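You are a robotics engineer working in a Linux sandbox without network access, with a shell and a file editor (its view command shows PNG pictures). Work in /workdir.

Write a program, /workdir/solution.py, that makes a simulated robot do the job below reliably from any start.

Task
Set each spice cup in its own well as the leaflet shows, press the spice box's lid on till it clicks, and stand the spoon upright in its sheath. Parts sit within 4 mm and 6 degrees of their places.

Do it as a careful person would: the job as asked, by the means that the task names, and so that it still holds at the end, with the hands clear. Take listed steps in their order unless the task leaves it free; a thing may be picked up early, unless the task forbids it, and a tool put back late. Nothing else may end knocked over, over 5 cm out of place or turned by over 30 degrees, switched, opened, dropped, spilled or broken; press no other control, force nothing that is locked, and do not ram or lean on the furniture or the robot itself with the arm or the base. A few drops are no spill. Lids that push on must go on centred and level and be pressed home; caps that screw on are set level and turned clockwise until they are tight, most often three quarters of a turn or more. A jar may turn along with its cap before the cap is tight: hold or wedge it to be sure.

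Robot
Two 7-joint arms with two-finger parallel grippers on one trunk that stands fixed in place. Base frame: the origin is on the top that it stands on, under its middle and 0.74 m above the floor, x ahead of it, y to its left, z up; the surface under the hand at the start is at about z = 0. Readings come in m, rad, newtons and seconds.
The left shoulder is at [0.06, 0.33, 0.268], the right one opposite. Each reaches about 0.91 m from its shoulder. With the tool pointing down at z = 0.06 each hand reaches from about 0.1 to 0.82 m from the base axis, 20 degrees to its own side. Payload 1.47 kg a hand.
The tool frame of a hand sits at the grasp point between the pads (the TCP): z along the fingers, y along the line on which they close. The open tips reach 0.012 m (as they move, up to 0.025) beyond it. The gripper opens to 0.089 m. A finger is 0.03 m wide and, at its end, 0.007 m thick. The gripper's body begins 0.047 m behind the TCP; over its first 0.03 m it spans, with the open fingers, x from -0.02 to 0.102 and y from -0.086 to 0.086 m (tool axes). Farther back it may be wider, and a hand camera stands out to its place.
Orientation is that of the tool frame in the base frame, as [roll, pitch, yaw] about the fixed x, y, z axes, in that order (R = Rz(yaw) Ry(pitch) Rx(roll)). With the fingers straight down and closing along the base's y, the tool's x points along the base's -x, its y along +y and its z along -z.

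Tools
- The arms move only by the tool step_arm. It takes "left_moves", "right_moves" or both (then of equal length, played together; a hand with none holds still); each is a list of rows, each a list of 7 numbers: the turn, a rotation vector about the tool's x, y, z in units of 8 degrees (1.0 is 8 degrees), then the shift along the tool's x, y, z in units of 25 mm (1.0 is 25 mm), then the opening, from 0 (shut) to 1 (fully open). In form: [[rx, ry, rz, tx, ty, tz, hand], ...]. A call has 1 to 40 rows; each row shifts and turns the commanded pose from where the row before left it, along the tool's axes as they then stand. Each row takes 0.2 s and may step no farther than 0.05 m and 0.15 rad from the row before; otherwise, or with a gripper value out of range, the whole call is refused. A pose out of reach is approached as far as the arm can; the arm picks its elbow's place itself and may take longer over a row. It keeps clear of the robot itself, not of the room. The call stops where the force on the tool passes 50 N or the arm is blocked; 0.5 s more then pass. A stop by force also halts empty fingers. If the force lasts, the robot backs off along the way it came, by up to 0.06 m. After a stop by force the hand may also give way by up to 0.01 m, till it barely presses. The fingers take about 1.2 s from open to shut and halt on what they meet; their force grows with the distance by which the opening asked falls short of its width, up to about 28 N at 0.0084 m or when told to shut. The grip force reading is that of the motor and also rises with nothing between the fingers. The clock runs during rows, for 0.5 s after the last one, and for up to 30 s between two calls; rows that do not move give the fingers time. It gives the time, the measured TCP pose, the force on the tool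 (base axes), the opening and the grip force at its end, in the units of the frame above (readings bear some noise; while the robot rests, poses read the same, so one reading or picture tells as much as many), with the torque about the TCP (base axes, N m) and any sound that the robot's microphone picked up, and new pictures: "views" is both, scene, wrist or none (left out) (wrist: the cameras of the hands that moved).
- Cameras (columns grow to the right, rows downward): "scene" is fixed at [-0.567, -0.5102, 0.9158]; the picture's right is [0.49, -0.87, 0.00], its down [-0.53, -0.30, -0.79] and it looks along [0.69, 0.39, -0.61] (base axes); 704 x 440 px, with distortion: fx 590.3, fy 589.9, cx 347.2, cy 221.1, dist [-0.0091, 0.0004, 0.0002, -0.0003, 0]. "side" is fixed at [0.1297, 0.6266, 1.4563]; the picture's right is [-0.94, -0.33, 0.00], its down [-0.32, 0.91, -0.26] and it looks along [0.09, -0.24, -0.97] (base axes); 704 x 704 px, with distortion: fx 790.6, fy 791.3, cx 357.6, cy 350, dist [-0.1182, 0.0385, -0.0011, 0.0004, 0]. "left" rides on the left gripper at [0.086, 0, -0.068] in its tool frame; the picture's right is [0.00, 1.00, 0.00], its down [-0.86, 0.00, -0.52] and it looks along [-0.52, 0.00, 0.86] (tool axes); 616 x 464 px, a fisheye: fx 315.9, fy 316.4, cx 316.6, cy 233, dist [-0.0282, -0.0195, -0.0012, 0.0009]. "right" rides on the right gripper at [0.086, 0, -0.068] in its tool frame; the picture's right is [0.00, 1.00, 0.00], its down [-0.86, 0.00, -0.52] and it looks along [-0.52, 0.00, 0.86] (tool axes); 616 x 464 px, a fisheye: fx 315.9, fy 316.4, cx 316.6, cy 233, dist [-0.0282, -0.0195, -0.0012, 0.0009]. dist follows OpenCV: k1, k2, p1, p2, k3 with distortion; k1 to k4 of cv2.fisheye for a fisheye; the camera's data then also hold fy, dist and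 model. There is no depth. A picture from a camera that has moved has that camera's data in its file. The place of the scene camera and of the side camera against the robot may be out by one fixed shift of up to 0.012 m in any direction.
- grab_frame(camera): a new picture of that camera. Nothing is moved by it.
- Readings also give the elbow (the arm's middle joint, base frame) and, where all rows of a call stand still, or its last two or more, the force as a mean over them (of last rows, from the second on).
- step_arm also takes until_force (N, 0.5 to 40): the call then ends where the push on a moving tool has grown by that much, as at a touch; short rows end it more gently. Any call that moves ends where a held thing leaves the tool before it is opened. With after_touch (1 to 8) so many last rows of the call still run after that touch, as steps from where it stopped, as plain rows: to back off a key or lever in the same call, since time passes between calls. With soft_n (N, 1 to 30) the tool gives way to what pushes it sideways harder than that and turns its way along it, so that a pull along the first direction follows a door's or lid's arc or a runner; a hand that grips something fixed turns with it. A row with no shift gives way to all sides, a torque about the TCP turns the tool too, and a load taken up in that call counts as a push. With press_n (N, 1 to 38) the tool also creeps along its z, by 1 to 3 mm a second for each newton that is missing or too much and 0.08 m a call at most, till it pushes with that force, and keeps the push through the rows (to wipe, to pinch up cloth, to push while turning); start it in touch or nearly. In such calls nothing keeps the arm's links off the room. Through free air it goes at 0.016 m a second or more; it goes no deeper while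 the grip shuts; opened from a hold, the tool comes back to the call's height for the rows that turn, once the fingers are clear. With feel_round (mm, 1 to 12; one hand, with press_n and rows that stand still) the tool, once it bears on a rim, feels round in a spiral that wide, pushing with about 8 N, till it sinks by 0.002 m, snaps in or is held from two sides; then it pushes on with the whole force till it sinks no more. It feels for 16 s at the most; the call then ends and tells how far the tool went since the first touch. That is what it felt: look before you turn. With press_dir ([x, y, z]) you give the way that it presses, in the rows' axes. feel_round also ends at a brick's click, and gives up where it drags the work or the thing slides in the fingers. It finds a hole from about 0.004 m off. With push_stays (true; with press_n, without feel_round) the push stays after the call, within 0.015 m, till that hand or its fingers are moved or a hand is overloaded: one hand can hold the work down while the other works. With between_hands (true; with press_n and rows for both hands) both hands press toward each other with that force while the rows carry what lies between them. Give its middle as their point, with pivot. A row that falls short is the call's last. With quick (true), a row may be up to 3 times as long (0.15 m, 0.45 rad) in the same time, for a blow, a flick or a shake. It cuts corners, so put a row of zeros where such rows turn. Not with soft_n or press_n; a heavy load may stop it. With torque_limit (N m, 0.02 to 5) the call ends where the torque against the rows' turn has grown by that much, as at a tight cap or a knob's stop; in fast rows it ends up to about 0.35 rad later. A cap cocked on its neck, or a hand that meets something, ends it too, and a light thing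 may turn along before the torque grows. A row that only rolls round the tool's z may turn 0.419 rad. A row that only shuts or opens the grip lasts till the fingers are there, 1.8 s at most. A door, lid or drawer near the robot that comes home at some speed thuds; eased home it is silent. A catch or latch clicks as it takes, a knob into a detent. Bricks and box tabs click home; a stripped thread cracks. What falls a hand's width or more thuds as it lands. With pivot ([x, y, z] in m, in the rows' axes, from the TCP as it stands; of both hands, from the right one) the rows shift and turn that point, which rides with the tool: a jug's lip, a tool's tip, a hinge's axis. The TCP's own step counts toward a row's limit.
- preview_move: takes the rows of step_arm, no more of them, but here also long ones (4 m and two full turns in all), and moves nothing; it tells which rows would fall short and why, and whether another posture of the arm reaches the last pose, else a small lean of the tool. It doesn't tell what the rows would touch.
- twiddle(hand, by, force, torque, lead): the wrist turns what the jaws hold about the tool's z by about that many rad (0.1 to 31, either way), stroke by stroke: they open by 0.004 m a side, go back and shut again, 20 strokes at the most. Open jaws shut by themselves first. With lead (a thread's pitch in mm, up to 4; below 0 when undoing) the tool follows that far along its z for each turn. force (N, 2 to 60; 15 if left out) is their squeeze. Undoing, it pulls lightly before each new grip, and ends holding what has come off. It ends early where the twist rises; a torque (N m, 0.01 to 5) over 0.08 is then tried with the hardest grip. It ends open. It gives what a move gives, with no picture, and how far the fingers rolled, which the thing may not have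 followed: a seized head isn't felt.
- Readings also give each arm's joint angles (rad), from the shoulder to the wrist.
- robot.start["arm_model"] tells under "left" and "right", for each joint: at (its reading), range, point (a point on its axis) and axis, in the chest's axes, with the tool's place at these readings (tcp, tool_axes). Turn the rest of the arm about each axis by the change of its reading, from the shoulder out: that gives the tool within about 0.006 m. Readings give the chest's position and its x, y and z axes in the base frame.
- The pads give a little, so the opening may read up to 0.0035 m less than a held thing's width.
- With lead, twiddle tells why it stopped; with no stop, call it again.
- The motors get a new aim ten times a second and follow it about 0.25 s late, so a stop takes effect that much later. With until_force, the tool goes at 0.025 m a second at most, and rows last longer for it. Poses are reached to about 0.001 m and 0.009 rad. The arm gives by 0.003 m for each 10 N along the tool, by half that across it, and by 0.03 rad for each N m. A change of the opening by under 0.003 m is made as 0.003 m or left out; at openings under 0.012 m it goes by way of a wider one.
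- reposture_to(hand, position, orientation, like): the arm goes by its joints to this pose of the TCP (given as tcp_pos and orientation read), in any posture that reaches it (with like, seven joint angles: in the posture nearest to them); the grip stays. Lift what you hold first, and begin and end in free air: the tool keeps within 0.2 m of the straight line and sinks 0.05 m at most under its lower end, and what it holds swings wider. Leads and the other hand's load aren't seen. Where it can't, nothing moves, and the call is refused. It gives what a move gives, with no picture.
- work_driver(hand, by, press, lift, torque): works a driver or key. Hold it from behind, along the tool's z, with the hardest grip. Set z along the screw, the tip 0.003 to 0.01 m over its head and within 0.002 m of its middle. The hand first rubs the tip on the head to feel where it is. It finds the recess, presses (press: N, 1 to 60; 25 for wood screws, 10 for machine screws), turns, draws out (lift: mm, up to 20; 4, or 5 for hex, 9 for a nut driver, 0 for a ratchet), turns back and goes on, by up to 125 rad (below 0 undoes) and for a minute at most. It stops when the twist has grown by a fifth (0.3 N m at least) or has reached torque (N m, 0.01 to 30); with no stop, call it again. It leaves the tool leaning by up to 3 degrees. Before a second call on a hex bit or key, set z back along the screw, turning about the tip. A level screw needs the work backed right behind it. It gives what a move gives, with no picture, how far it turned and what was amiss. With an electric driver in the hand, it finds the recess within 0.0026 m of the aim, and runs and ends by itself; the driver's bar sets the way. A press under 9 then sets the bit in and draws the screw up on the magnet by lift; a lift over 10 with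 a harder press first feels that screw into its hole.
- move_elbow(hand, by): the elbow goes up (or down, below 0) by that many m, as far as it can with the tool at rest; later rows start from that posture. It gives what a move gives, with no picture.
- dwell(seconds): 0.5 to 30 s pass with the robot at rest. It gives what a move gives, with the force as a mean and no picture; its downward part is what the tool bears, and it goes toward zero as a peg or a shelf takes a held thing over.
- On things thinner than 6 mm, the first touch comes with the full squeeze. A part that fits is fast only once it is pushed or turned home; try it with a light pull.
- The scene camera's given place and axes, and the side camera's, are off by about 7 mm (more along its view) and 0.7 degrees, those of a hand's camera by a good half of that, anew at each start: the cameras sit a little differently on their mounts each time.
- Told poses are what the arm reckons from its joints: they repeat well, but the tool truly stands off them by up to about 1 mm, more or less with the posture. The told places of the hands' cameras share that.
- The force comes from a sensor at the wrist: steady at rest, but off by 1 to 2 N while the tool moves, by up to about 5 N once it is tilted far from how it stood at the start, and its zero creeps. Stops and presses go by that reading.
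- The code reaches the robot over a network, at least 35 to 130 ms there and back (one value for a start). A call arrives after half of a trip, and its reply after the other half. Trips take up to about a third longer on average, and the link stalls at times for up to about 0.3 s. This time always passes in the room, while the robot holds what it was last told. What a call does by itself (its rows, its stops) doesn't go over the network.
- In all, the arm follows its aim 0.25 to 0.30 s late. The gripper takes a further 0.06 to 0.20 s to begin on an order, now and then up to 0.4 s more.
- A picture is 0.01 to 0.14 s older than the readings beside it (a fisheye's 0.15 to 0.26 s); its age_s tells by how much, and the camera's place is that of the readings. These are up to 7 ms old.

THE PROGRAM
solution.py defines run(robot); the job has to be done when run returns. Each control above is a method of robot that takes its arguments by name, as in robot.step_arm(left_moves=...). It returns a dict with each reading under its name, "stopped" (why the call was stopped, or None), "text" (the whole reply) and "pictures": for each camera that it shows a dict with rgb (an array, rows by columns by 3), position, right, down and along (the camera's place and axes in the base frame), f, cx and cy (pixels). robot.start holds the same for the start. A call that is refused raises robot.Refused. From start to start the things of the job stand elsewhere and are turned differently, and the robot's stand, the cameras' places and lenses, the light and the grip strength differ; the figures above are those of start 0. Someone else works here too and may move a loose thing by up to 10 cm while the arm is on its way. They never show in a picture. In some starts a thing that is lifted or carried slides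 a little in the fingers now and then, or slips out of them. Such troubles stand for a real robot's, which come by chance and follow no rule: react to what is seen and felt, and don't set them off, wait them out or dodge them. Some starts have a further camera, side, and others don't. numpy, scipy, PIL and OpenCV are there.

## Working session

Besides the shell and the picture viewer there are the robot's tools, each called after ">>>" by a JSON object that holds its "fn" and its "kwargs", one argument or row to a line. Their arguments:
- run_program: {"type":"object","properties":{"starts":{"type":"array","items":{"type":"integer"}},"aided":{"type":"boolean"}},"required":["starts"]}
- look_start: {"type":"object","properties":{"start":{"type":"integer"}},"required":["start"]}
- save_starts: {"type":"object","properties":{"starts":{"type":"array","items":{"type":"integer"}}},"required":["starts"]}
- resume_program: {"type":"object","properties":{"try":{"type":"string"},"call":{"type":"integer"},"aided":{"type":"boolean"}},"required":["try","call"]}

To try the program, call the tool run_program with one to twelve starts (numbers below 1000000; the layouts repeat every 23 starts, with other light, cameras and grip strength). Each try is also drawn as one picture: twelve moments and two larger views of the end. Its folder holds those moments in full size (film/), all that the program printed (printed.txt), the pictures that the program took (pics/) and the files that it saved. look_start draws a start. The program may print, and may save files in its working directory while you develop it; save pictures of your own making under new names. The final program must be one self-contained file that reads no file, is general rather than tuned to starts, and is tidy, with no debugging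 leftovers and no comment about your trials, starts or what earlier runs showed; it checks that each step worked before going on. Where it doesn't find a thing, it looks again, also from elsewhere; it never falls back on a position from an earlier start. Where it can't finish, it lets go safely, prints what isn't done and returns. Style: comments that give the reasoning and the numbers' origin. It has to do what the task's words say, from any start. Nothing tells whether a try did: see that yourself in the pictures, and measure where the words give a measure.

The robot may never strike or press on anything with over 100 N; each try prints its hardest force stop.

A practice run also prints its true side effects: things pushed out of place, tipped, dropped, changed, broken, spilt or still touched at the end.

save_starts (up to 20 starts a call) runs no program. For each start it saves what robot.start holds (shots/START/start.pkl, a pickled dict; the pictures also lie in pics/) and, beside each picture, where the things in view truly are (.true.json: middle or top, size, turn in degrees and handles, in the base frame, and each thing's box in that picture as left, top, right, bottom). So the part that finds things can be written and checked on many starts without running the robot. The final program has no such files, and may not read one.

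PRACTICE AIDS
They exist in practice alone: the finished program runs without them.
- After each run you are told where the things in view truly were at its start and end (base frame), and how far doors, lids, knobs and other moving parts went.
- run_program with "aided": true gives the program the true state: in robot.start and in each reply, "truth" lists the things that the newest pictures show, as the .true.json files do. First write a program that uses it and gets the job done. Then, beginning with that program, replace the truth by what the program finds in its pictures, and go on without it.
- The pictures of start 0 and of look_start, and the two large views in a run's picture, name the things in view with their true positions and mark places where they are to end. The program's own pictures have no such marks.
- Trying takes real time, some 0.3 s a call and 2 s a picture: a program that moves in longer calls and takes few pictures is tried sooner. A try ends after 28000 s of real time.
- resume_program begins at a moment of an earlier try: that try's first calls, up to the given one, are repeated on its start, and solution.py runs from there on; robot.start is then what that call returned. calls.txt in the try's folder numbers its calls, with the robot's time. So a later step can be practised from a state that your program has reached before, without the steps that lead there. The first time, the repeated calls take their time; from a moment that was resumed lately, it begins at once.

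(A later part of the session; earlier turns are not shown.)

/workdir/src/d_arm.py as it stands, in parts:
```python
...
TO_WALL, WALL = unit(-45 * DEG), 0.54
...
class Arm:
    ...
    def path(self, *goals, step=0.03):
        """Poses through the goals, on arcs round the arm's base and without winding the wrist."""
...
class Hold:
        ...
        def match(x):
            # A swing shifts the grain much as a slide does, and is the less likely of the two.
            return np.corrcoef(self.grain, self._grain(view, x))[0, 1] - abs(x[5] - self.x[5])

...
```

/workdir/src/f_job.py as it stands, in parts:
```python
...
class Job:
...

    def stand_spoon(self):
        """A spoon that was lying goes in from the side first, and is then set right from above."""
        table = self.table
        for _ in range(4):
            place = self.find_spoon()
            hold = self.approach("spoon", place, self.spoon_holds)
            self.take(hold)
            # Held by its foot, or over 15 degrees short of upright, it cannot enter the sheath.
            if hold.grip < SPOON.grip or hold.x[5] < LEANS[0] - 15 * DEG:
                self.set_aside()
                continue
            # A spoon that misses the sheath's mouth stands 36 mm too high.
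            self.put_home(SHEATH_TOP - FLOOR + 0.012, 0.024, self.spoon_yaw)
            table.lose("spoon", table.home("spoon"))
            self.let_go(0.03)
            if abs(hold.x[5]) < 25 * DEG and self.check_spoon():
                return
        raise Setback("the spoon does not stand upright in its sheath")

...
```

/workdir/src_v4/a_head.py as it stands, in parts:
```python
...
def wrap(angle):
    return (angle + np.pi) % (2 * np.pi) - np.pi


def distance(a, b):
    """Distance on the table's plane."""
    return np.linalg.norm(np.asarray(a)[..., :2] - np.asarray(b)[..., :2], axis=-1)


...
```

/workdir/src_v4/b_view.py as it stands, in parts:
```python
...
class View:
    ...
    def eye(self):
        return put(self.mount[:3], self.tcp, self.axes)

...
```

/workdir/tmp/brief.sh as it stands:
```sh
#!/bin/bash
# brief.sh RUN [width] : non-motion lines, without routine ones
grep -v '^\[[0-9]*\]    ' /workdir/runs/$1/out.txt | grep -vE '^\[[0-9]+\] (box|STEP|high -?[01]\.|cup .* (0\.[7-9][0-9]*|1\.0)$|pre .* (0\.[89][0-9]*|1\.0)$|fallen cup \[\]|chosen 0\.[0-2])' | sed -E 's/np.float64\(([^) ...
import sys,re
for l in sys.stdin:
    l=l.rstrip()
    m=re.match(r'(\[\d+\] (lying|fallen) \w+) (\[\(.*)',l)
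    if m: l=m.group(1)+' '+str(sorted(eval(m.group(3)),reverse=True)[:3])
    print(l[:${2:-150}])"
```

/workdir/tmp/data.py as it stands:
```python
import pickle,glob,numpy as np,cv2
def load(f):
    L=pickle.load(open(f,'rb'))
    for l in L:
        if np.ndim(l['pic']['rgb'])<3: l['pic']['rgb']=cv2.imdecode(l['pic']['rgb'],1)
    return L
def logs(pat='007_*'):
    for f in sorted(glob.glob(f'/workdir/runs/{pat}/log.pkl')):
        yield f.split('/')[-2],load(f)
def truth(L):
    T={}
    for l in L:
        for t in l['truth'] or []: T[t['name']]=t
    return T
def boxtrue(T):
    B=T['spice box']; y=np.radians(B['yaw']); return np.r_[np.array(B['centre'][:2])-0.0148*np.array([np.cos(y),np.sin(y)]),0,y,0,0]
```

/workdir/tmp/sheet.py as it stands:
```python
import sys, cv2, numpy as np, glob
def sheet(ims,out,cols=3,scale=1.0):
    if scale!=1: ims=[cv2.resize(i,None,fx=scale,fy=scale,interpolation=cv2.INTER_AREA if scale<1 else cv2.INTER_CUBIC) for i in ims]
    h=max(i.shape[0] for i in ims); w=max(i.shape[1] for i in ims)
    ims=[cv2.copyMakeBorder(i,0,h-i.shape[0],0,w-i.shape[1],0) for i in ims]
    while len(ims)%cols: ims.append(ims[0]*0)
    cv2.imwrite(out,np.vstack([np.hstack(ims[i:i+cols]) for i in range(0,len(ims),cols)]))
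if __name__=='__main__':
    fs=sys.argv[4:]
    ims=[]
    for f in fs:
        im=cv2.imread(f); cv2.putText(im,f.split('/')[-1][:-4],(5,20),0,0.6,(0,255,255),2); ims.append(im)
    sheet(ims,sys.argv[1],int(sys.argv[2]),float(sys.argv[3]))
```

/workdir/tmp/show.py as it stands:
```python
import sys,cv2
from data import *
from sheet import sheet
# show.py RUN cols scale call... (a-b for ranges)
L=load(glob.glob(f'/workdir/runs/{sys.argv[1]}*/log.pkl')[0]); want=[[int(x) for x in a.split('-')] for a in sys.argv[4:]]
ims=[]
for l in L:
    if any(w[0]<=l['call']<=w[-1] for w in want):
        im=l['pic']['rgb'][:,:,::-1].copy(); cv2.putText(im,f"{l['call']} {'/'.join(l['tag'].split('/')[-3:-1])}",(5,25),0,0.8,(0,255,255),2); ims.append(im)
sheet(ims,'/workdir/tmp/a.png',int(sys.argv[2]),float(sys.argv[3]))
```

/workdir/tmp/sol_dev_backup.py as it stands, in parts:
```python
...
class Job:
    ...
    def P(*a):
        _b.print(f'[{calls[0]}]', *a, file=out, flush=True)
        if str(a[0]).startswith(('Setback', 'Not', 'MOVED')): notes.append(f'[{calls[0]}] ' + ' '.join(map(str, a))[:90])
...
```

>>> {"fn": "run_program", "kwargs": {
  "starts": [138,139,140,141,142,143,144,145],
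  "aided": true
}}

```text
start 138: the program ran to its end; ended at 1063 s after 539 calls; force stops 0; side effects: none; picture: runs/036_start138/film.png
truly, at the start (base frame, m): spice box middle [0.392, 0.109, 0.02], turned 142.0 degrees; salt cup middle [0.242, 0.343, 0.021], turned -137.0 degrees; turmeric cup middle [0.089, -0.164, 0.021], turned 105.0 degrees; chilli cup middle [0.12, 0.004, 0.021], turned 160.0 degrees; cardamom cup middle [0.532, 0.589, 0.021], turned -73.0 degrees; mustard seed cup middle [0.045, 0.154, 0.021], turned -125.0 degrees; coriander cup middle [0.25, 0.012, 0.021], turned -38.0 degrees; cumin cup middle [0.167, 0.301, 0.021], turned 143.0 degrees; spice spoon middle [0.474, 0.497, 0.055], turned -118.0 degrees; spice box lid middle [0.598, 0.287, 0.027], turned -136.0 degrees; second socket switch middle [0.316, -0.458, 0.407], turned to -7.0 degrees (shut -7.0, open 7.0); spoon stand middle [0.474, 0.497, 0.014], turned -118.0 degrees; leaflet middle [0.593, -0.042, 0.133], turned -135.0 degrees
truly, at the end (base frame, m): spice box middle [0.392, 0.109, 0.02], turned 142.0 degrees; salt cup middle [0.403, 0.1, 0.025], turned -175.0 degrees; turmeric cup middle [0.354, 0.139, 0.025], turned 137.0 degrees; chilli cup middle [0.344, 0.076, 0.025], turned -172.0 degrees; cardamom cup middle [0.395, 0.037, 0.025], turned 163.0 degrees; mustard seed cup middle [0.454, 0.061, 0.025], turned -81.0 degrees; coriander cup middle [0.463, 0.123, 0.025], turned 44.0 degrees; cumin cup middle [0.413, 0.163, 0.025], turned -147.0 degrees; spice spoon middle [0.468, 0.218, 0.005], turned -110.0 degrees; spice box lid middle [0.404, 0.1, 0.049], turned 112.0 degrees; second socket switch middle [0.316, -0.458, 0.407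], turned to -7.0 degrees (shut -7.0, open 7.0); spoon stand middle [0.474, 0.497, 0.014], turned -118.0 degrees
truly, parts that move: second socket switch turns from -7 (shut) to 7 (open) degrees: -7 at the start, -7 to -7 on the way, -7 at the end
cpu 56 [535] Not done: standing the spoon in its sheath 7 setbacks

start 139: the program ran to its end; ended at 1101 s after 591 calls; force stops 0; side effects: none; picture: runs/036_start139/film.png
truly, at the start (base frame, m): spice box middle [0.381, 0.142, 0.02], turned -150.0 degrees; salt cup middle [0.72, 0.487, 0.021], turned 152.0 degrees; turmeric cup middle [0.158, 0.044, 0.021], turned -5.0 degrees; chilli cup middle [0.244, 0.322, 0.021], turned -137.0 degrees; cardamom cup middle [0.42, 0.373, 0.021], turned 173.0 degrees; mustard seed cup middle [0.145, 0.16, 0.021], turned 138.0 degrees; coriander cup middle [0.11, -0.194, 0.021], turned 172.0 degrees; cumin cup middle [0.206, 0.238, 0.021], turned -25.0 degrees; spice spoon middle [0.51, 0.496, 0.055], turned -98.0 degrees; spice box lid middle [0.598, 0.3, 0.027], turned -135.0 degrees; leaflet middle [0.593, -0.042, 0.133], turned -135.0 degrees; spoon stand middle [0.51, 0.496, 0.014], turned -98.0 degrees
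truly, at the end (base frame, m): spice box middle [0.381, 0.142, 0.02], turned -150.0 degrees; salt cup middle [0.393, 0.148, 0.025], turned 110.0 degrees; turmeric cup middle [0.338, 0.116, 0.025], turned 38.0 degrees; chilli cup middle [0.394, 0.086, 0.025], turned 150.0 degrees; cardamom cup middle [0.449, 0.116, 0.025], turned 138.0 degrees; mustard seed cup middle [0.449, 0.181, 0.025], turned -109.0 degrees; coriander cup middle [0.394, 0.213, 0.025], turned 162.0 degrees; cumin cup middle [0.338, 0.18, 0.025], turned -36.0 degrees; spice spoon middle [0.287, 0.086, 0.055], turned -150.0 degrees; spice box lid middle [0.393, 0.149, 0.049], turned 141.0 degrees; second socket switch middle [0.316, -0.458, 0.407], turned to -7.0 degrees (shut -7.0, open 7.0)
truly, parts that move: second socket switch turns from -7 (shut) to 7 (open) degrees: -7 at the start, -7 to -7 on the way, -7 at the end
cpu 57  3 setbacks

start 140: the program ran to its end; ended at 784 s after 422 calls; force stops 0; side effects: sp spoon is still touched; spices leaflet is still touched; pressed on utility wall far with the arm or base; picture: runs/036_start140/film.png
truly, at the start (base frame, m): spice box middle [0.336, 0.124, 0.02], turned -135.0 degrees; salt cup middle [0.284, 0.368, 0.021], turned -55.0 degrees; turmeric cup middle [0.129, -0.135, 0.021], turned 45.0 degrees; chilli cup middle [0.2, 0.276, 0.021], turned -43.0 degrees; cardamom cup middle [0.638, 0.519, 0.021], turned -67.0 degrees; mustard seed cup middle [0.497, 0.07, 0.021], turned 87.0 degrees; coriander cup middle [0.23, -0.105, 0.021], turned 104.0 degrees; cumin cup middle [0.114, 0.105, 0.021], turned 101.0 degrees; spice spoon middle [0.479, 0.428, 0.055], turned -170.0 degrees; spice box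 lid middle [0.576, 0.252, 0.027], turned -136.0 degrees; spoon stand middle [0.479, 0.428, 0.014], turned -170.0 degrees; leaflet middle [0.558, -0.077, 0.133], turned -135.0 degrees
truly, at the end (base frame, m): spice box middle [0.336, 0.124, 0.02], turned -135.0 degrees; salt cup middle [0.347, 0.135, 0.025], turned -65.0 degrees; turmeric cup middle [0.301, 0.089, 0.025], turned -26.0 degrees; chilli cup middle [0.363, 0.072, 0.025], turned -84.0 degrees; cardamom cup middle [0.408, 0.118, 0.025], turned -101.0 degrees; mustard seed cup middle [0.392, 0.18, 0.025], turned 122.0 degrees; coriander cup middle [0.33, 0.197, 0.025], turned 154.0 degrees; cumin cup middle [0.285, 0.151, 0.025], turned 149.0 degrees; spice spoon middle [0.301, -0.072, 0.054], turned -68.0 degrees; spice box lid middle [0.347, 0.134, 0.049], turned 164.0 degrees; leaflet middle [0.574, -0.089, 0.14], turned -133.0 degrees
cpu 48 [416] Not done: standing the spoon in its sheath 8 setbacks

start 141: the program ran to its end; ended at 1067 s after 546 calls; force stops 0; side effects: none; picture: runs/036_start141/film.png
truly, at the start (base frame, m): spice box middle [0.391, 0.157, 0.02], turned -136.0 degrees; salt cup middle [0.661, 0.573, 0.021], turned -11.0 degrees; turmeric cup middle [0.16, -0.003, 0.021], turned 152.0 degrees; chilli cup middle [0.179, 0.094, 0.021], turned 69.0 degrees; cardamom cup middle [0.264, 0.267, 0.021], turned -120.0 degrees; mustard seed cup middle [0.247, -0.089, 0.021], turned 174.0 degrees; coriander cup middle [0.098, 0.149, 0.021], turned -41.0 degrees; cumin cup middle [0.301, -0.006, 0.021], turned -53.0 degrees; spice spoon middle [0.713, 0.437, 0.055], turned -164.0 degrees; spice box lid middle [0.598, 0.3, 0.027], turned -135.0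 degrees; leaflet middle [0.653, 0.035, 0.133], turned -135.0 degrees; spoon stand middle [0.713, 0.437, 0.014], turned -164.0 degrees
truly, at the end (base frame, m): spice box middle [0.391, 0.157, 0.02], turned -136.0 degrees; salt cup middle [0.403, 0.167, 0.025], turned -57.0 degrees; turmeric cup middle [0.355, 0.123, 0.025], turned 111.0 degrees; chilli cup middle [0.417, 0.106, 0.025], turned 64.0 degrees; cardamom cup middle [0.463, 0.15, 0.025], turned -117.0 degrees; mustard seed cup middle [0.449, 0.212, 0.025], turned 177.0 degrees; coriander cup middle [0.387, 0.229, 0.025], turned 143.0 degrees; cumin cup middle [0.341, 0.186, 0.025], turned 31.0 degrees; spice spoon middle [0.315, 0.084, 0.055], turned -138.0 degrees; spice box lid middle [0.402, 0.167, 0.049], turned 139.0 degrees; second socket switch middle [0.316, -0.458, 0.407], turned to -7.0 degrees (shut -7.0, open 7.0)
truly, parts that move: second socket switch turns from -7 (shut) to 7 (open) degrees: -7 at the start, -7 to -7 on the way, -7 at the end
cpu 75  3 setbacks

start 142: the program ran to its end; ended at 862 s after 464 calls; force stops 0; side effects: none; picture: runs/036_start142/film.png
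truly, at the start (base frame, m): spice box middle [0.419, 0.134, 0.02], turned -148.0 degrees; salt cup middle [0.582, 0.248, 0.021], turned -61.0 degrees; turmeric cup middle [0.292, -0.037, 0.021], turned -145.0 degrees; chilli cup middle [0.2, 0.051, 0.021], turned -128.0 degrees; cardamom cup middle [0.423, 0.408, 0.021], turned -73.0 degrees; mustard seed cup middle [0.25, 0.268, 0.021], turned -124.0 degrees; coriander cup middle [0.12, 0.159, 0.021], turned 42.0 degrees; cumin cup middle [0.141, -0.084, 0.021], turned -109.0 degrees; spice spoon middle [0.475, 0.542, 0.055], turned -103.0 degrees; spice box lid middle [0.708, 0.368, 0.027], turned -125.0 degrees; leaflet middle [0.593, -0.042, 0.133], turned -135.0 degrees; spoon stand middle [0.475, 0.542, 0.014], turned -103.0 degrees
truly, at the end (base frame, m): spice box middle [0.419, 0.134, 0.02], turned -148.0 degrees; salt cup middle [0.431, 0.142, 0.025], turned -79.0 degrees; turmeric cup middle [0.376, 0.109, 0.025], turned -178.0 degrees; chilli cup middle [0.434, 0.078, 0.025], turned -140.0 degrees; cardamom cup middle [0.488, 0.112, 0.025], turned -112.0 degrees; mustard seed cup middle [0.485, 0.176, 0.025], turned -85.0 degrees; coriander cup middle [0.429, 0.206, 0.025], turned 42.0 degrees; cumin cup middle [0.375, 0.172, 0.025], turned 122.0 degrees; spice spoon middle [0.328, 0.077, 0.055], turned -148.0 degrees; spice box lid middle [0.431, 0.142, 0.049], turned 158.0 degrees; second socket switch middle [0.316, -0.458, 0.407], turned to -7.0 degrees (shut -7.0, open 7.0); spoon stand middle [0.475, 0.542, 0.014], turned -103.0 degrees
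truly, parts that move: second socket switch turns from -7 (shut) to 7 (open) degrees: -7 at the start, -7 to -7 on the way, -7 at the end
cpu 47  3 setbacks

start 143: the program ran to its end; ended at 992 s after 490 calls; force stops 0; side effects: none; picture: runs/036_start143/film.png
truly, at the start (base frame, m): spice box middle [0.419, 0.118, 0.02], turned -138.0 degrees; salt cup middle [0.527, 0.517, 0.021], turned 85.0 degrees; turmeric cup middle [0.203, 0.071, 0.021], turned -65.0 degrees; chilli cup middle [0.398, 0.373, 0.021], turned -124.0 degrees; cardamom cup middle [0.274, 0.458, 0.021], turned 152.0 degrees; mustard seed cup middle [0.327, -0.075, 0.021], turned -25.0 degrees; coriander cup middle [0.314, 0.261, 0.021], turned -140.0 degrees; cumin cup middle [0.233, 0.161, 0.021], turned -144.0 degrees; spice spoon middle [0.602, 0.48, 0.055], turned -116.0 degrees; spice box lid middle [0.716, 0.353, 0.027], turned 128.0 degrees; spoon stand middle [0.602, 0.48, 0.014], turned -116.0 degrees; leaflet middle [0.593, -0.042, 0.133], turned -135.0 degrees
truly, at the end (base frame, m): spice box middle [0.419, 0.118, 0.02], turned -138.0 degrees; salt cup middle [0.429, 0.128, 0.025], turned 35.0 degrees; turmeric cup middle [0.382, 0.085, 0.025], turned 26.0 degrees; chilli cup middle [0.442, 0.066, 0.025], turned 159.0 degrees; cardamom cup middle [0.491, 0.107, 0.025], turned 115.0 degrees; mustard seed cup middle [0.478, 0.169, 0.025], turned -18.0 degrees; coriander cup middle [0.416, 0.19, 0.025], turned 159.0 degrees; cumin cup middle [0.369, 0.148, 0.025], turned -147.0 degrees; spice spoon middle [0.339, 0.047, 0.055], turned -138.0 degrees; spice box lid middle [0.43, 0.128, 0.049], turned 31.0 degrees; second socket switch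 middle [0.316, -0.458, 0.407], turned to -7.0 degrees (shut -7.0, open 7.0)
truly, parts that move: second socket switch turns from -7 (shut) to 7 (open) degrees: -7 at the start, -7 to -7 on the way, -7 at the end
cpu 77  4 setbacks

start 144: the program ran to its end; ended at 1117 s after 580 calls; force stops 0; side effects: none; picture: runs/036_start144/film.png
truly, at the start (base frame, m): spice box middle [0.364, 0.141, 0.02], turned -135.0 degrees; salt cup middle [0.422, 0.396, 0.021], turned 100.0 degrees; turmeric cup middle [0.204, 0.001, 0.021], turned -54.0 degrees; chilli cup middle [0.191, 0.289, 0.021], turned -86.0 degrees; cardamom cup middle [0.286, 0.356, 0.021], turned -52.0 degrees; mustard seed cup middle [0.274, -0.059, 0.021], turned -71.0 degrees; coriander cup middle [0.105, 0.207, 0.021], turned 103.0 degrees; cumin cup middle [0.149, 0.089, 0.021], turned 128.0 degrees; spice spoon middle [0.719, 0.421, 0.055], turned -106.0 degrees; spice box lid middle [0.585, 0.298, 0.027], turned -138.0 degrees; leaflet middle [0.567, -0.046, 0.133], turned -134.0 degrees; spoon stand middle [0.719, 0.421, 0.014], turned -106.0 degrees
truly, at the end (base frame, m): spice box middle [0.363, 0.14, 0.02], turned -135.0 degrees; salt cup middle [0.373, 0.152, 0.025], turned 54.0 degrees; turmeric cup middle [0.329, 0.105, 0.025], turned -109.0 degrees; chilli cup middle [0.389, 0.089, 0.025], turned 180.0 degrees; cardamom cup middle [0.435, 0.133, 0.025], turned -73.0 degrees; mustard seed cup middle [0.419, 0.196, 0.025], turned -150.0 degrees; coriander cup middle [0.357, 0.213, 0.025], turned 98.0 degrees; cumin cup middle [0.311, 0.168, 0.025], turned 155.0 degrees; spice spoon middle [0.289, 0.068, 0.055], turned -45.0 degrees; spice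 box lid middle [0.373, 0.15, 0.05], turned -168.0 degrees; leaflet middle [0.567, -0.046, 0.133], turned -134.0 degrees
cpu 83 [579] Not done: standing the spoon in its sheath 9 setbacks

start 145: the program ran to its end; ended at 1140 s after 565 calls; force stops 0; side effects: none; picture: runs/036_start145/film.png
truly, at the start (base frame, m): spice box middle [0.406, 0.144, 0.02], turned 147.0 degrees; salt cup middle [0.446, 0.402, 0.021], turned 49.0 degrees; turmeric cup middle [0.065, -0.124, 0.021], turned 171.0 degrees; chilli cup middle [0.167, 0.261, 0.021], turned 25.0 degrees; cardamom cup middle [0.306, 0.387, 0.021], turned 6.0 degrees; mustard seed cup middle [0.274, 0.285, 0.021], turned -52.0 degrees; coriander cup middle [0.285, -0.012, 0.021], turned 8.0 degrees; cumin cup middle [0.128, 0.025, 0.021], turned -141.0 degrees; spice spoon middle [0.514, 0.544, 0.055], turned -148.0 degrees; spice box lid middle [0.598, 0.3, 0.027], turned -135.0 degrees; leaflet middle [0.586, -0.038, 0.133], turned -134.0 degrees; spoon stand middle [0.514, 0.544, 0.014], turned -148.0 degrees
truly, at the end (base frame, m): spice box middle [0.406, 0.144, 0.02], turned 147.0 degrees; salt cup middle [0.418, 0.137, 0.025], turned 10.0 degrees; turmeric cup middle [0.364, 0.171, 0.025], turned 47.0 degrees; chilli cup middle [0.361, 0.108, 0.025], turned 101.0 degrees; cardamom cup middle [0.416, 0.072, 0.025], turned -97.0 degrees; mustard seed cup middle [0.472, 0.102, 0.025], turned 49.0 degrees; coriander cup middle [0.475, 0.166, 0.025], turned -22.0 degrees; cumin cup middle [0.421, 0.201, 0.025], turned -78.0 degrees; spice spoon middle [0.315, 0.203, 0.055], turned 147.0 degrees; spice box lid middle [0.418, 0.137, 0.049], turned 168.0 degrees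; second socket switch middle [0.316, -0.458, 0.407], turned to -7.0 degrees (shut -7.0, open 7.0)
truly, parts that move: second socket switch turns from -7 (shut) to 7 (open) degrees: -7 at the start, -7 to -7 on the way, -7 at the end
cpu 104  4 setbacks
```

```bash
cd /workdir/tmp; for s in 138 140 144; do echo "== $s"; ./brief.sh 036_start$s 130 | grep -v "strays \[\]\|strays \[\[-0.0[12]\|fallen spoon \[(" | grep -A100 "DROP spoon"| head -32; done; grep -A40 "DROP spoon" ../runs/036_start140/out.txt | tail -1 >/dev/null; awk -F'[][]' '$2>=398' ../runs/036_start140/out.txt | grep "    " | cut -c1-210 | sed 's/stand_spoon//' | head -16
```

```text
== 138
[377] MOVED DROP spoon 0.72 -14 1 0.017 -0.016
[380] Setback: the spoon slipped out of the fingers.
[386] strays [[0.472, 0.216, 0.026]]
[395] MOVED fallen spoon [0.4687 0.2198 0.0059] 89 0.97
[404] MOVED fallen spoon [0.469  0.2198 0.006 ] 89 0.96
[407] chosen 4.12 -5 0 0.0 0.025
[412] Setback: the fingers missed the spoon.
[418] strays [[0.472, 0.213, 0.026]]
[427] MOVED fallen spoon [0.4684 0.2177 0.0064] 89 0.97
[436] MOVED fallen spoon [0.4681 0.2181 0.0058] 90 0.98
[440] chosen 5.31 -5 0 0.0 0.025
[443] Setback: a finger met something at the spoon.
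[449] strays [[0.472, 0.213, 0.026]]
[458] MOVED fallen spoon [0.4686 0.2177 0.0062] 89 0.97
[467] MOVED fallen spoon [0.4685 0.2181 0.0058] 90 0.98
[471] chosen 6.3 -5 0 0.0 0.025
[474] Setback: a finger met something at the spoon.
[480] strays [[0.472, 0.213, 0.026]]
[489] MOVED fallen spoon [0.4682 0.2176 0.0064] 89 0.97
[498] MOVED fallen spoon [0.4681 0.2178 0.0067] 89 0.96
[502] chosen 7.29 -5 0 0.0 0.025
[505] Setback: a finger met something at the spoon.
[511] strays [[0.472, 0.213, 0.026]]
[520] MOVED fallen spoon [0.4681 0.2179 0.0064] 89 0.98
[529] MOVED fallen spoon [0.4679 0.2182 0.0058] 90 0.98
[532] chosen 8.02 10 0 0.0 0.025
[535] Setback: a finger met something at the spoon.
[535] Not done: standing the spoon in its sheath
== 140
[359] MOVED DROP spoon 0.88 10 -11 -0.015 -0.0
[362] Setback: the spoon slipped out of the fingers.
[369] strays [[0.172, 0.033, 0.026]]
[378] MOVED fallen spoon [0.1634 0.0341 0.0062] 88 0.97
[390] MOVED fallen spoon [0.1635 0.0342 0.0061] 88 0.97
[398] chosen 2.46 0 25 0.0 0.04
[404] chosen 0.5 25 -60 -0.0010806415797149746 0.04
[407] Setback: the right arm was stopped: stopped in row 13 (right hand): the arm was blocked (forearm on something outside); the 
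[409] Setback: the right arm was stopped: stopped in row 3 (right hand): the arm was blocked (forearm on something outside); the c
[411] Setback: the right arm was stopped: stopped in row 2 (right hand): the arm was blocked (forearm on something outside); the c
[413] Setback: the right arm was stopped: stopped in row 2 (right hand): the arm was blocked (forearm on something outside); the c
[416] Setback: the right arm was stopped: stopped in row 3 (right hand): the arm was blocked; the commanded pose is now the measur
[416] Not done: standing the spoon in its sheath
== 144
[447] MOVED DROP spoon 1.03 -4 -20 -0.016 0.01
[451] Setback: the spoon slipped out of the fingers.
[456] strays [[0.526, 0.194, 0.026]]
[465] MOVED fallen spoon [0.5251 0.2012 0.0056] 92 0.78
[474] MOVED fallen spoon [0.5259 0.2013 0.0057] 93 0.78
[477] chosen 2.41 40 25 0.0 0.04
[487] hold spoon [ 1.5  0.5 -0.   0.  -4.9 39.2] 0.63 0.14
[489] hold spoon [-0.2  0.2 -1.   0.   0.7  3.6] 0.77 0.24
[491] high 30.1
[495] hold spoon [ -2.2  -0.1  -4.1   0.    2.5 -11.5] 0.72 0.23
[497] hold spoon [-0.3  0.1 -0.9  0.   1.9 -1.7] 0.77 0.24
[499] high 30.3
[503] hold spoon [-2.5 -0.3 -2.4  0.   2.5  2.4] 0.69 0.23
[505] hold spoon [-0.4 -0.3 -0.6  0.   3.  -2.8] 0.7 0.24
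[507] high 30.0
[511] hold spoon [-1.4 -0.3 -2.9  0.   3.9  2.3] 0.76 0.23
[513] hold spoon [-0.1 -0.  -0.1  0.  -0.1  0.3] 0.65 0.23
[515] high 29.9
[515] Setback: the spoon does not go down into its place.
[530] strays [[0.203, -0.014, 0.026]]
[543] MOVED fallen spoon [ 0.2075 -0.0167  0.0065] 88 0.96
[553] MOVED fallen spoon [ 0.2076 -0.0168  0.0064] 88 0.97
[558] chosen 2.26 55 25 0.0 0.04
[569] hold spoon [ 0.2 -0.5 -2.6  0.  -5.2  3.3] 0.96 0.29
[571] hold spoon [0.2 0.2 0.1 0.  0.3 6.7] 0.92 0.18
[576] Setback: the right arm fell short.
[577] Setback: the right arm fell short.
[578] Setback: the right arm fell short.
[579] Setback: the right arm fell short.
[579] Not done: standing the spoon in its sheath
[399]    /approach/go r t=747.0 p=[0.1806, 0.0947, 0.1276] w=0.0397 F=[-0.4, 0.3, -0.5] J=[1.3, 0.4, 0.0, 1.8, -0.0, 1.4, -0.0]  
[400]    /take/go r t=748.5 p=[0.1745, 0.0728, 0.083] w=0.0397 F=[0.0, 0.1, -0.6] J=[1.3, 0.4, 0.0, 2.0, -0.0, 1.2, 0.0]  
[401]    /take/feel r t=753.2 p=[0.1682, 0.0506, 0.028] w=0.0397 F=[-0.3, 0.1, 0.0] J=[1.3, 0.4, 0.0, 2.1, -0.0, 1.1, -0.0]  
[402]    /take/grip r t=755.2 p=[0.1685, 0.0507, 0.0289] w=0.0101 F=[0.0, 0.1, 1.0] J=[1.3, 0.4, 0.0, 2.1, -0.0, 1.1, -0.0]  
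[403]    /take/look r t=756.1 p=[0.1685, 0.0507, 0.0289] w=0.0101 F=[-0.1, 0.3, 1.0] J=[1.3, 0.4, 0.0, 2.1, -0.0, 1.1, -0.0]  
[405]    /put_home/carry/lift/go r t=759.0 p=[0.1683, 0.0511, 0.1505] w=0.0101 F=[-0.5, -0.1, -0.4] J=[1.3, 0.2, 0.0, 2.0, -0.0, 1.4, 0.0]  
[406]    /put_home/carry/go r t=760.9 p=[0.2614, 0.0301, 0.1955] w=0.0101 F=[-0.7, 0.0, -0.5] J=[1.2, 0.2, -0.0, 1.9, -0.2, 1.5, -0.3]  
[407]    /put_home/carry/go r t=765.1 p=[0.2742, 0.0281, 0.1988] w=0.0101 F=[-0.2, 0.1, 0.3] J=[1.9, -0.7, -0.9, 2.9, 0.7, -0.2, -1.4] stopped in row 13 (right hand): the arm was blocked (forearm on 
[409]    set_aside/carry/go r t=767.0 p=[0.2829, 0.0206, 0.1948] w=0.0101 F=[-0.6, 0.0, -0.2] J=[1.9, -0.7, -0.9, 2.9, 0.8, -0.2, -1.4] stopped in row 3 (right hand): the arm was blocked (forearm on something o
[411]    set_aside/carry/go r t=768.8 p=[0.2878, 0.0167, 0.1932] w=0.0101 F=[-0.6, -0.2, -0.5] J=[1.9, -0.7, -0.9, 2.9, 0.8, -0.2, -1.4] stopped in row 2 (right hand): the arm was blocked (forearm on something 
[413]    set_aside/carry/go r t=770.6 p=[0.2907, 0.0109, 0.1907] w=0.0101 F=[-0.3, 0.1, -0.1] J=[2.0, -0.7, -0.9, 2.9, 0.8, -0.3, -1.3] stopped in row 2 (right hand): the arm was blocked (forearm on something o
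[415]    set_aside/carry/lift/go r t=772.3 p=[0.291, 0.0109, 0.1913] w=0.0101 F=[-0.6, -0.1, -0.2] J=[2.0, -0.7, -0.9, 2.9, 0.8, -0.3, -1.3]  
[416]    set_aside/carry/go r t=773.4 p=[0.2947, 0.0012, 0.1852] w=0.0101 F=[-0.4, -0.1, -0.3] J=[2.0, -0.7, -0.9, 3.0, 0.8, -0.4, -1.2] stopped in row 3 (right hand): the arm was blocked; the commanded pose is
[418]    set_aside/carry/lift/go r t=775.0 p=[0.2949, 0.0016, 0.1918] w=0.0101 F=[-0.5, -0.2, -0.3] J=[1.9, -0.7, -0.9, 2.9, 0.9, -0.4, -1.2]  
[419]    set_aside/carry/go r t=777.5 p=[0.3127, -0.0652, 0.1455] w=0.0101 F=[-0.5, -0.1, -0.6] J=[2.5, -0.0, -1.1, 2.9, 1.2, -0.8, -0.2]  
[420]    set_aside/carry/go r t=780.8 p=[0.3126, -0.0665, 0.1438] w=0.0101 F=[-0.5, -0.1, -0.6] J=[3.1, -1.3, -1.6, 1.7, 2.3, -1.7, -1.9]  
```

```bash
cd /workdir/tmp; cat > fk.py <<'E'
from lib import *
start=pickle.load(open(glob.glob('/workdir/shots/*/start.pkl')[0],'rb')); CH=np.array(start['chest position'])
def fk(h,q):
    m=start['arm_model'][h]; R=np.eye(3); t=np.zeros(3); P=[]; A=[]
    for i in range(7):
        p=np.array(m['point'][i]); a=np.array(m['axis'][i]); P.append(R@p+t); A.append(R@a)
        r=Rotation.from_rotvec(a*(q[i]-m['at'][i])).as_matrix(); t=R@(p-r@p)+t; R=R@r
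    return np.array(P)+CH,np.array(A),R@np.array(m['tcp'])+t+CH,R@np.array(m['tool_axes']).T
if __name__=='__main__':
    import re,os
    print({k:np.round(v,3).tolist() for k,v in start['arm_model']['right'].items()})
    for d in sorted(glob.glob('/workdir/runs/0[2-9]*')):
        run=os.path.basename(d)
        if run<'028' or not os.path.exists(d+'/out.txt'): continue
        last=-99
        for l in open(d+'/out.txt'):
            m=re.match(r'\[(\d+)\]    (\S+) (.) t=\S+ p=(\[.*?\]).*J=(\[.*?\])',l)
            if not m: continue
            h={'l':'left','r':'right'}[m.group(3)]; q=eval(m.group(5)); P,A,tcp,R=fk(h,q); p=np.array(eval(m.group(4)))
            lean=np.degrees(np.arcsin(-R[2,0])); tw=np.degrees(wrap(np.arctan2(R[0,1],-R[1,1])-np.arctan2(*(p-P[0])[1::-1])))
            gap=.555-(P[3:6,:2]@TO_WALL).max()
            if (lean<-45 or gap<.12) and int(m.group(1))>last+8:
                last=int(m.group(1)); print(run[:3],run[9:],last,h[0],'lean %d tw %d reach %.2f wr %.2f gap %.2f ez %.2f'%(lean,tw,distance(p,P[0]),distance(P[5],P[0]),gap,P[3,2]),q,'STOP' if 'block' in l else '')
E
python fk.py > /tmp/o.txt; head -1 /tmp/o.txt; grep " r lean" /tmp/o.txt | sort -k13 -n | head -50; grep -c " l lean" /tmp/o.txt
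```

```text
0Traceback (most recent call last):
  File "/workdir/tmp/fk.py", line 11, in <module>
    print({k:np.round(v,3).tolist() for k,v in start['arm_model']['right'].items()})
             ~~~~~~~~^^^^^
    return _wrapfunc(a, 'round', decimals=decimals, out=out)
    return _wrapit(obj, method, *args, **kwds)
    result = getattr(arr, method)(*args, **kwds)
numpy._core._exceptions._UFuncOutputCastingError: Cannot cast ufunc 'multiply' output from dtype('float64') to dtype('bool') with casting rule 'same_kind'
```

```bash
cd /workdir/tmp; sed -i "s/print({k:np.round(v,3).tolist() for k,v in start\['arm_model'\]\['right'\].items()})/print(start['arm_model']['right'])/" fk.py; python fk.py > /tmp/o.txt; head -1 /tmp/o.txt; grep " r lean" /tmp/o.txt | sort -k14 -n | awk 'NR<=14 || $6<-45' | head -50; grep -c " l lean" /tmp/o.txt
```

```text
{'at': [0.5339, 0.16162, 0.18099, 1.60832, -0.03054, 1.37427, -2.42304], 'range': [[-3.05433, 3.05433], [-2.02458, 2.05949], [-3.05433, 3.05433], [-0.05236, 3.15905], [-3.05433, 3.05433], [-1.65806, 3.10669], [-3.05433, 3.05433]], 'point': [[0.06, -0.33, 0.0], [0.06, -0.33, 0.0], [0.1006, -0.306, 0.2892], [0.1396, -0.2719, 0.2809], [0.4054, -0.0426, 0.29], [0.4054, -0.0426, 0.29], [0.4627, 0.0074, 0.193]], 'axis': [[0.0, 0.0, 1.0], [-0.5089, 0.8608, 0.0], [0.1385, 0.0819, 0.987], [-0.6536, 0.7563, 0.029], [0.7384, 0.6455, -0.1952], [-0.6583, 0.7527, -0.0009], [0.0007, -0.0006, -1.0]], 'slides': [False, False, False, False, False, False, False], 'tcp': [0.4628, 0.0073, 0.0432], 'tool_axes': [[-1.0, 0.0, -0.0007], [0.0, 1.0, -0.0006], [0.0007, -0.0006, -1.0]]}
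029 108 412 r lean -3 tw 24 reach 0.26 wr 0.20 gap 0.11 ez 0.46 [-1.6, 1.0, 2.6, 2.3, -0.5, 1.7, 0.2] 
031 108 268 r lean 16 tw -74 reach 0.27 wr 0.21 gap 0.11 ez 0.55 [-0.1, -0.5, 0.0, 2.8, 0.3, 1.0, 0.9] 
031 108 302 r lean 16 tw -75 reach 0.27 wr 0.21 gap 0.11 ez 0.55 [-0.1, -0.5, 0.0, 2.8, 0.3, 1.0, 0.9] 
036 140 407 r lean -51 tw 25 reach 0.42 wr 0.20 gap 0.11 ez 0.51 [1.9, -0.7, -0.9, 2.9, 0.7, -0.2, -1.4] STOP
036 140 416 r lean -49 tw 19 reach 0.41 wr 0.18 gap 0.11 ez 0.51 [2.0, -0.7, -0.9, 3.0, 0.8, -0.4, -1.2] STOP
029 106 153 r lean -2 tw 160 reach 0.29 wr 0.23 gap 0.12 ez 0.50 [1.6, -0.8, -0.8, 2.7, -0.6, 1.2, -2.3] 
036 144 267 r lean -61 tw -124 reach 0.29 wr 0.40 gap 0.28 ez 0.54 [0.5, 0.3, 0.8, 2.2, -0.6, 1.8, 2.9] 
031 108 226 r lean -59 tw -89 reach 0.27 wr 0.30 gap 0.29 ez 0.56 [0.1, 0.0, 0.9, 2.6, -0.8, 1.4, 2.8] 
034 123 460 r lean -59 tw -118 reach 0.29 wr 0.40 gap 0.29 ez 0.54 [0.5, 0.3, 0.9, 2.2, -0.6, 1.8, 2.9] 
036 139 524 r lean -61 tw -17 reach 0.46 wr 0.23 gap 0.33 ez 0.44 [-0.4, -1.0, 1.3, 2.8, -0.7, -0.7, 1.4] 
036 144 568 r lean -59 tw -14 reach 0.44 wr 0.21 gap 0.33 ez 0.46 [-0.3, -0.9, 1.3, 2.9, -0.6, -0.7, 1.3] 
036 144 577 r lean -54 tw -21 reach 0.36 wr 0.12 gap 0.36 ez 0.52 [-1.2, -0.4, 2.8, 3.1, 0.7, -1.1, 0.3] 
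35
```

```bash
cd /workdir/tmp; cat > fk2.py <<'E'
from fk import *
import re,os
rows=[]
for d in sorted(glob.glob('/workdir/runs/0[2-9]*')):
    run=os.path.basename(d)
    if run<sys.argv[1] or not os.path.exists(d+'/out.txt'): continue
    R_=[]
    for l in open(d+'/out.txt'):
        m=re.match(r'\[(\d+)\]    (\S+) r t=\S+ p=(\[.*?\]).*J=(\[.*?\])',l)
        if not m: continue
        q=eval(m.group(4)); P,A,tcp,R=fk('right',q); p=np.array(eval(m.group(3)))
        lean=np.degrees(np.arcsin(-R[2,0])); tw=np.degrees(wrap(np.arctan2(R[0,1],-R[1,1])-np.arctan2(*(p-P[0])[1::-1])))
        pts=np.array([P[2],P[3],P[4]-.3425*A[4]]); g=.555-pts[:,:2]@TO_WALL
        R_.append((g.min(),f"{run[:3]}_{run[9:]} {m.group(1)} {m.group(2)[-28:]} lean {lean:.0f} tw {tw:.0f} head {np.degrees(np.arctan2(*(p-P[0])[1::-1])):.0f} reach {distance(p,P[0]):.2f} z {p[2]:.2f} gaps {g.round(2)} {q}"))
    if R_: rows.append(min(R_))
for g,s in sorted(rows)[:16]: print(s)
print(len(rows), np.percentile([r[0] for r in rows],[10,25,50,75]))
E
python fk2.py 029
```

```text
036_140 421 set_aside/go lean 28 tw -26 head 46 reach 0.37 z 0.07 gaps [0.06 0.1  0.05] [3.1, -1.5, -1.6, 1.7, 2.1, -1.7, -1.8]
029_108 412 tch/search/look_near/rise/go lean -3 tw 25 head 29 reach 0.26 z 0.33 gaps [0.11 0.11 0.07] [-1.6, 1.0, 2.6, 2.3, -0.5, 1.7, 0.2]
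029_106 153 cup/fetch/approach/travel/go lean -2 tw 161 head 43 reach 0.29 z 0.17 gaps [0.13 0.12 0.09] [1.6, -0.8, -0.8, 2.7, -0.6, 1.2, -2.3]
034_123 433 _fallen/look_round/travel/go lean -1 tw 139 head 72 reach 0.25 z 0.15 gaps [0.11 0.13 0.14] [1.7, -0.8, -0.4, 2.9, -0.3, 1.0, -2.1]
035_137 341 _fallen/look_round/travel/go lean 5 tw 48 head 52 reach 0.25 z 0.15 gaps [0.14 0.14 0.13] [1.5, -0.8, -0.6, 2.9, -0.5, 1.1, -0.4]
029_110 130 ook_near/look_down/travel/go lean -3 tw 44 head 69 reach 0.25 z 0.33 gaps [0.14 0.16 0.15] [1.5, -0.8, -0.2, 2.4, -0.1, 1.5, -0.6]
034_127 440 ear/arm_for/use/park/rise/go lean -4 tw 133 head 71 reach 0.25 z 0.34 gaps [0.14 0.16 0.15] [1.5, -0.8, -0.2, 2.4, -0.1, 1.6, -2.2]
031_108 208 _fallen/look_round/travel/go lean -1 tw 113 head 25 reach 0.26 z 0.34 gaps [0.19 0.18 0.16] [1.2, -0.9, -0.4, 2.3, -0.3, 1.6, -1.5]
036_138 4 prepare/park/travel/go lean -5 tw 4 head 25 reach 0.26 z 0.34 gaps [0.19 0.18 0.16] [1.2, -0.9, -0.4, 2.3, -0.3, 1.6, 0.4]
033_115 3 prepare/park/travel/go lean -5 tw -2 head 25 reach 0.26 z 0.34 gaps [0.21 0.2  0.17] [1.1, -0.9, -0.4, 2.3, -0.3, 1.6, 0.4]
029_102 200 etch/set_aside/carry/lift/go lean 10 tw -15 head 81 reach 0.18 z 0.10 gaps [0.18 0.2  0.23] [1.3, -0.8, 0.1, 3.0, 0.2, 1.1, 0.1]
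033_112 123 seat_cup/fetch/approach/go lean 3 tw 3 head 78 reach 0.22 z 0.16 gaps [0.18 0.2  0.22] [1.3, -0.8, 0.1, 2.9, 0.1, 1.1, -0.1]
033_113 119 etch/set_aside/carry/lift/go lean 22 tw -40 head 103 reach 0.15 z 0.10 gaps [0.18 0.21 0.25] [1.3, -0.8, 0.3, 3.0, 0.4, 1.3, 0.2]
033_122 144 seat_cup/fetch/approach/go lean 9 tw -27 head 87 reach 0.22 z 0.16 gaps [0.18 0.2  0.23] [1.3, -0.8, 0.2, 2.9, 0.2, 1.2, 0.3]
035_134 184 cup/fetch/approach/square_up lean -2 tw 3 head 71 reach 0.25 z 0.17 gaps [0.18 0.19 0.21] [1.3, -0.8, -0.0, 2.8, -0.0, 1.1, 0.0]
035_135 126 seat_cup/fetch/approach/go lean 3 tw 3 head 78 reach 0.22 z 0.16 gaps [0.18 0.2  0.22] [1.3, -0.8, 0.1, 2.9, 0.1, 1.1, -0.1]
50 [0.1401 0.1758 0.1866 0.2084]
```

```bash
cd /workdir/tmp; awk -F'[][]' '($2>=408 && $2<=412) || ($2>=441 && $2<=443) || ($2>=533&&$2<=535)' ../runs/036_start138/out.txt | grep "    " | cut -c1-170 | sed 's/stand_spoon//; s/J=.*\]//' ; grep " l lean" /tmp/o.txt | awk '$6<-45' | cut -c1-120 | sort -k12 -n | head -12; python show.py 036_start138 4 0.5 420-428
```

```text
[408]    /approach/go l t=746.3 p=[0.4406, 0.2309, 0.1402] w=0.0249 F=[0.4, 0.1, -0.6]   
[409]    /take/go l t=747.1 p=[0.4405, 0.23, 0.1262] w=0.0249 F=[0.3, 0.3, -0.5]   
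[410]    /take/feel l t=754.4 p=[0.441, 0.2301, 0.0329] w=0.0244 F=[1.2, 1.4, -0.4]  stopped in row 32 (left hand): the 
[411]    /take/grip l t=756.0 p=[0.441, 0.23, 0.0338] w=0.0 F=[0.9, -0.2, 1.5]   
[412]    /take/grip l t=757.3 p=[0.4406, 0.2305, 0.0333] w=0.0249 F=[0.0, 1.0, 0.2]   
[441]    /approach/go l t=823.1 p=[0.4397, 0.2285, 0.14] w=0.0249 F=[0.6, 0.2, -0.5]   
[442]    /take/go l t=824.0 p=[0.4389, 0.2281, 0.1267] w=0.0249 F=[0.5, -0.2, -0.7]   
[443]    /take/feel l t=831.4 p=[0.4403, 0.2288, 0.0348] w=0.0244 F=[1.2, 1.2, 0.0]  stopped in row 33 (left hand): the 
[533]    /approach/go l t=1043.8 p=[0.4392, 0.2295, 0.1398] w=0.0249 F=[0.3, 0.3, -0.6]   
[534]    /take/go l t=1044.6 p=[0.4396, 0.2278, 0.1266] w=0.0249 F=[0.4, 0.1, -0.6]   
[535]    /take/feel l t=1052.0 p=[0.4399, 0.2287, 0.0353] w=0.0241 F=[1.0, 2.2, -0.8]  stopped in row 33 (left hand): the
036 145 501 l lean -61 tw -45 reach 0.28 wr 0.13 gap 0.71 ez 0.44 [0.3, -1.1, -0.7, 3.1, 0.6, 0.8, -1.8] 
028 16 505 l lean -60 tw -49 reach 0.29 wr 0.15 gap 0.67 ez 0.51 [0.0, -0.8, -0.2, 3.0, 1.1, 1.1, -2.2] 
034 127 114 l lean -58 tw -64 reach 0.26 wr 0.15 gap 0.79 ez 0.46 [0.1, -0.9, -1.3, 3.1, 0.2, 0.7, -2.0] 
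028 15 264 l lean -58 tw -63 reach 0.29 wr 0.18 gap 0.57 ez 0.50 [1.7, -0.7, -1.2, 3.0, 0.6, 0.7, -2.2] 
028 15 305 l lean -59 tw -61 reach 0.29 wr 0.18 gap 0.58 ez 0.43 [1.7, -1.0, -1.5, 3.0, -0.0, 0.7, -1.7] 
034 123 371 l lean -58 tw -54 reach 0.25 wr 0.18 gap 0.81 ez 0.38 [0.2, -1.2, -1.5, 3.0, -0.3, 0.8, -1.6] 
034 127 161 l lean -58 tw -63 reach 0.28 wr 0.18 gap 0.79 ez 0.41 [0.3, -1.1, -1.4, 3.0, -0.1, 0.7, -1.7] 
035 130 349 l lean -58 tw -64 reach 0.24 wr 0.18 gap 0.81 ez 0.38 [0.2, -1.2, -1.4, 3.0, -0.2, 0.9, -1.7] 
035 134 356 l lean -62 tw -57 reach 0.25 wr 0.18 gap 0.82 ez 0.34 [0.2, -1.3, -1.6, 3.0, -0.4, 0.9, -1.5] 
035 137 234 l lean -59 tw -59 reach 0.25 wr 0.18 gap 0.79 ez 0.38 [0.3, -1.2, -1.4, 3.0, -0.2, 0.9, -1.6] 
029 111 171 l lean -57 tw 63 reach 0.26 wr 0.20 gap 0.55 ez 0.55 [-0.1, -0.5, 0.6, 2.9, -0.8, 1.1, 2.4] 
028 16 158 l lean -59 tw -57 reach 0.29 wr 0.21 gap 0.55 ez 0.55 [1.4, -0.4, -0.9, 2.9, 1.0, 0.9, -2.5] 
```

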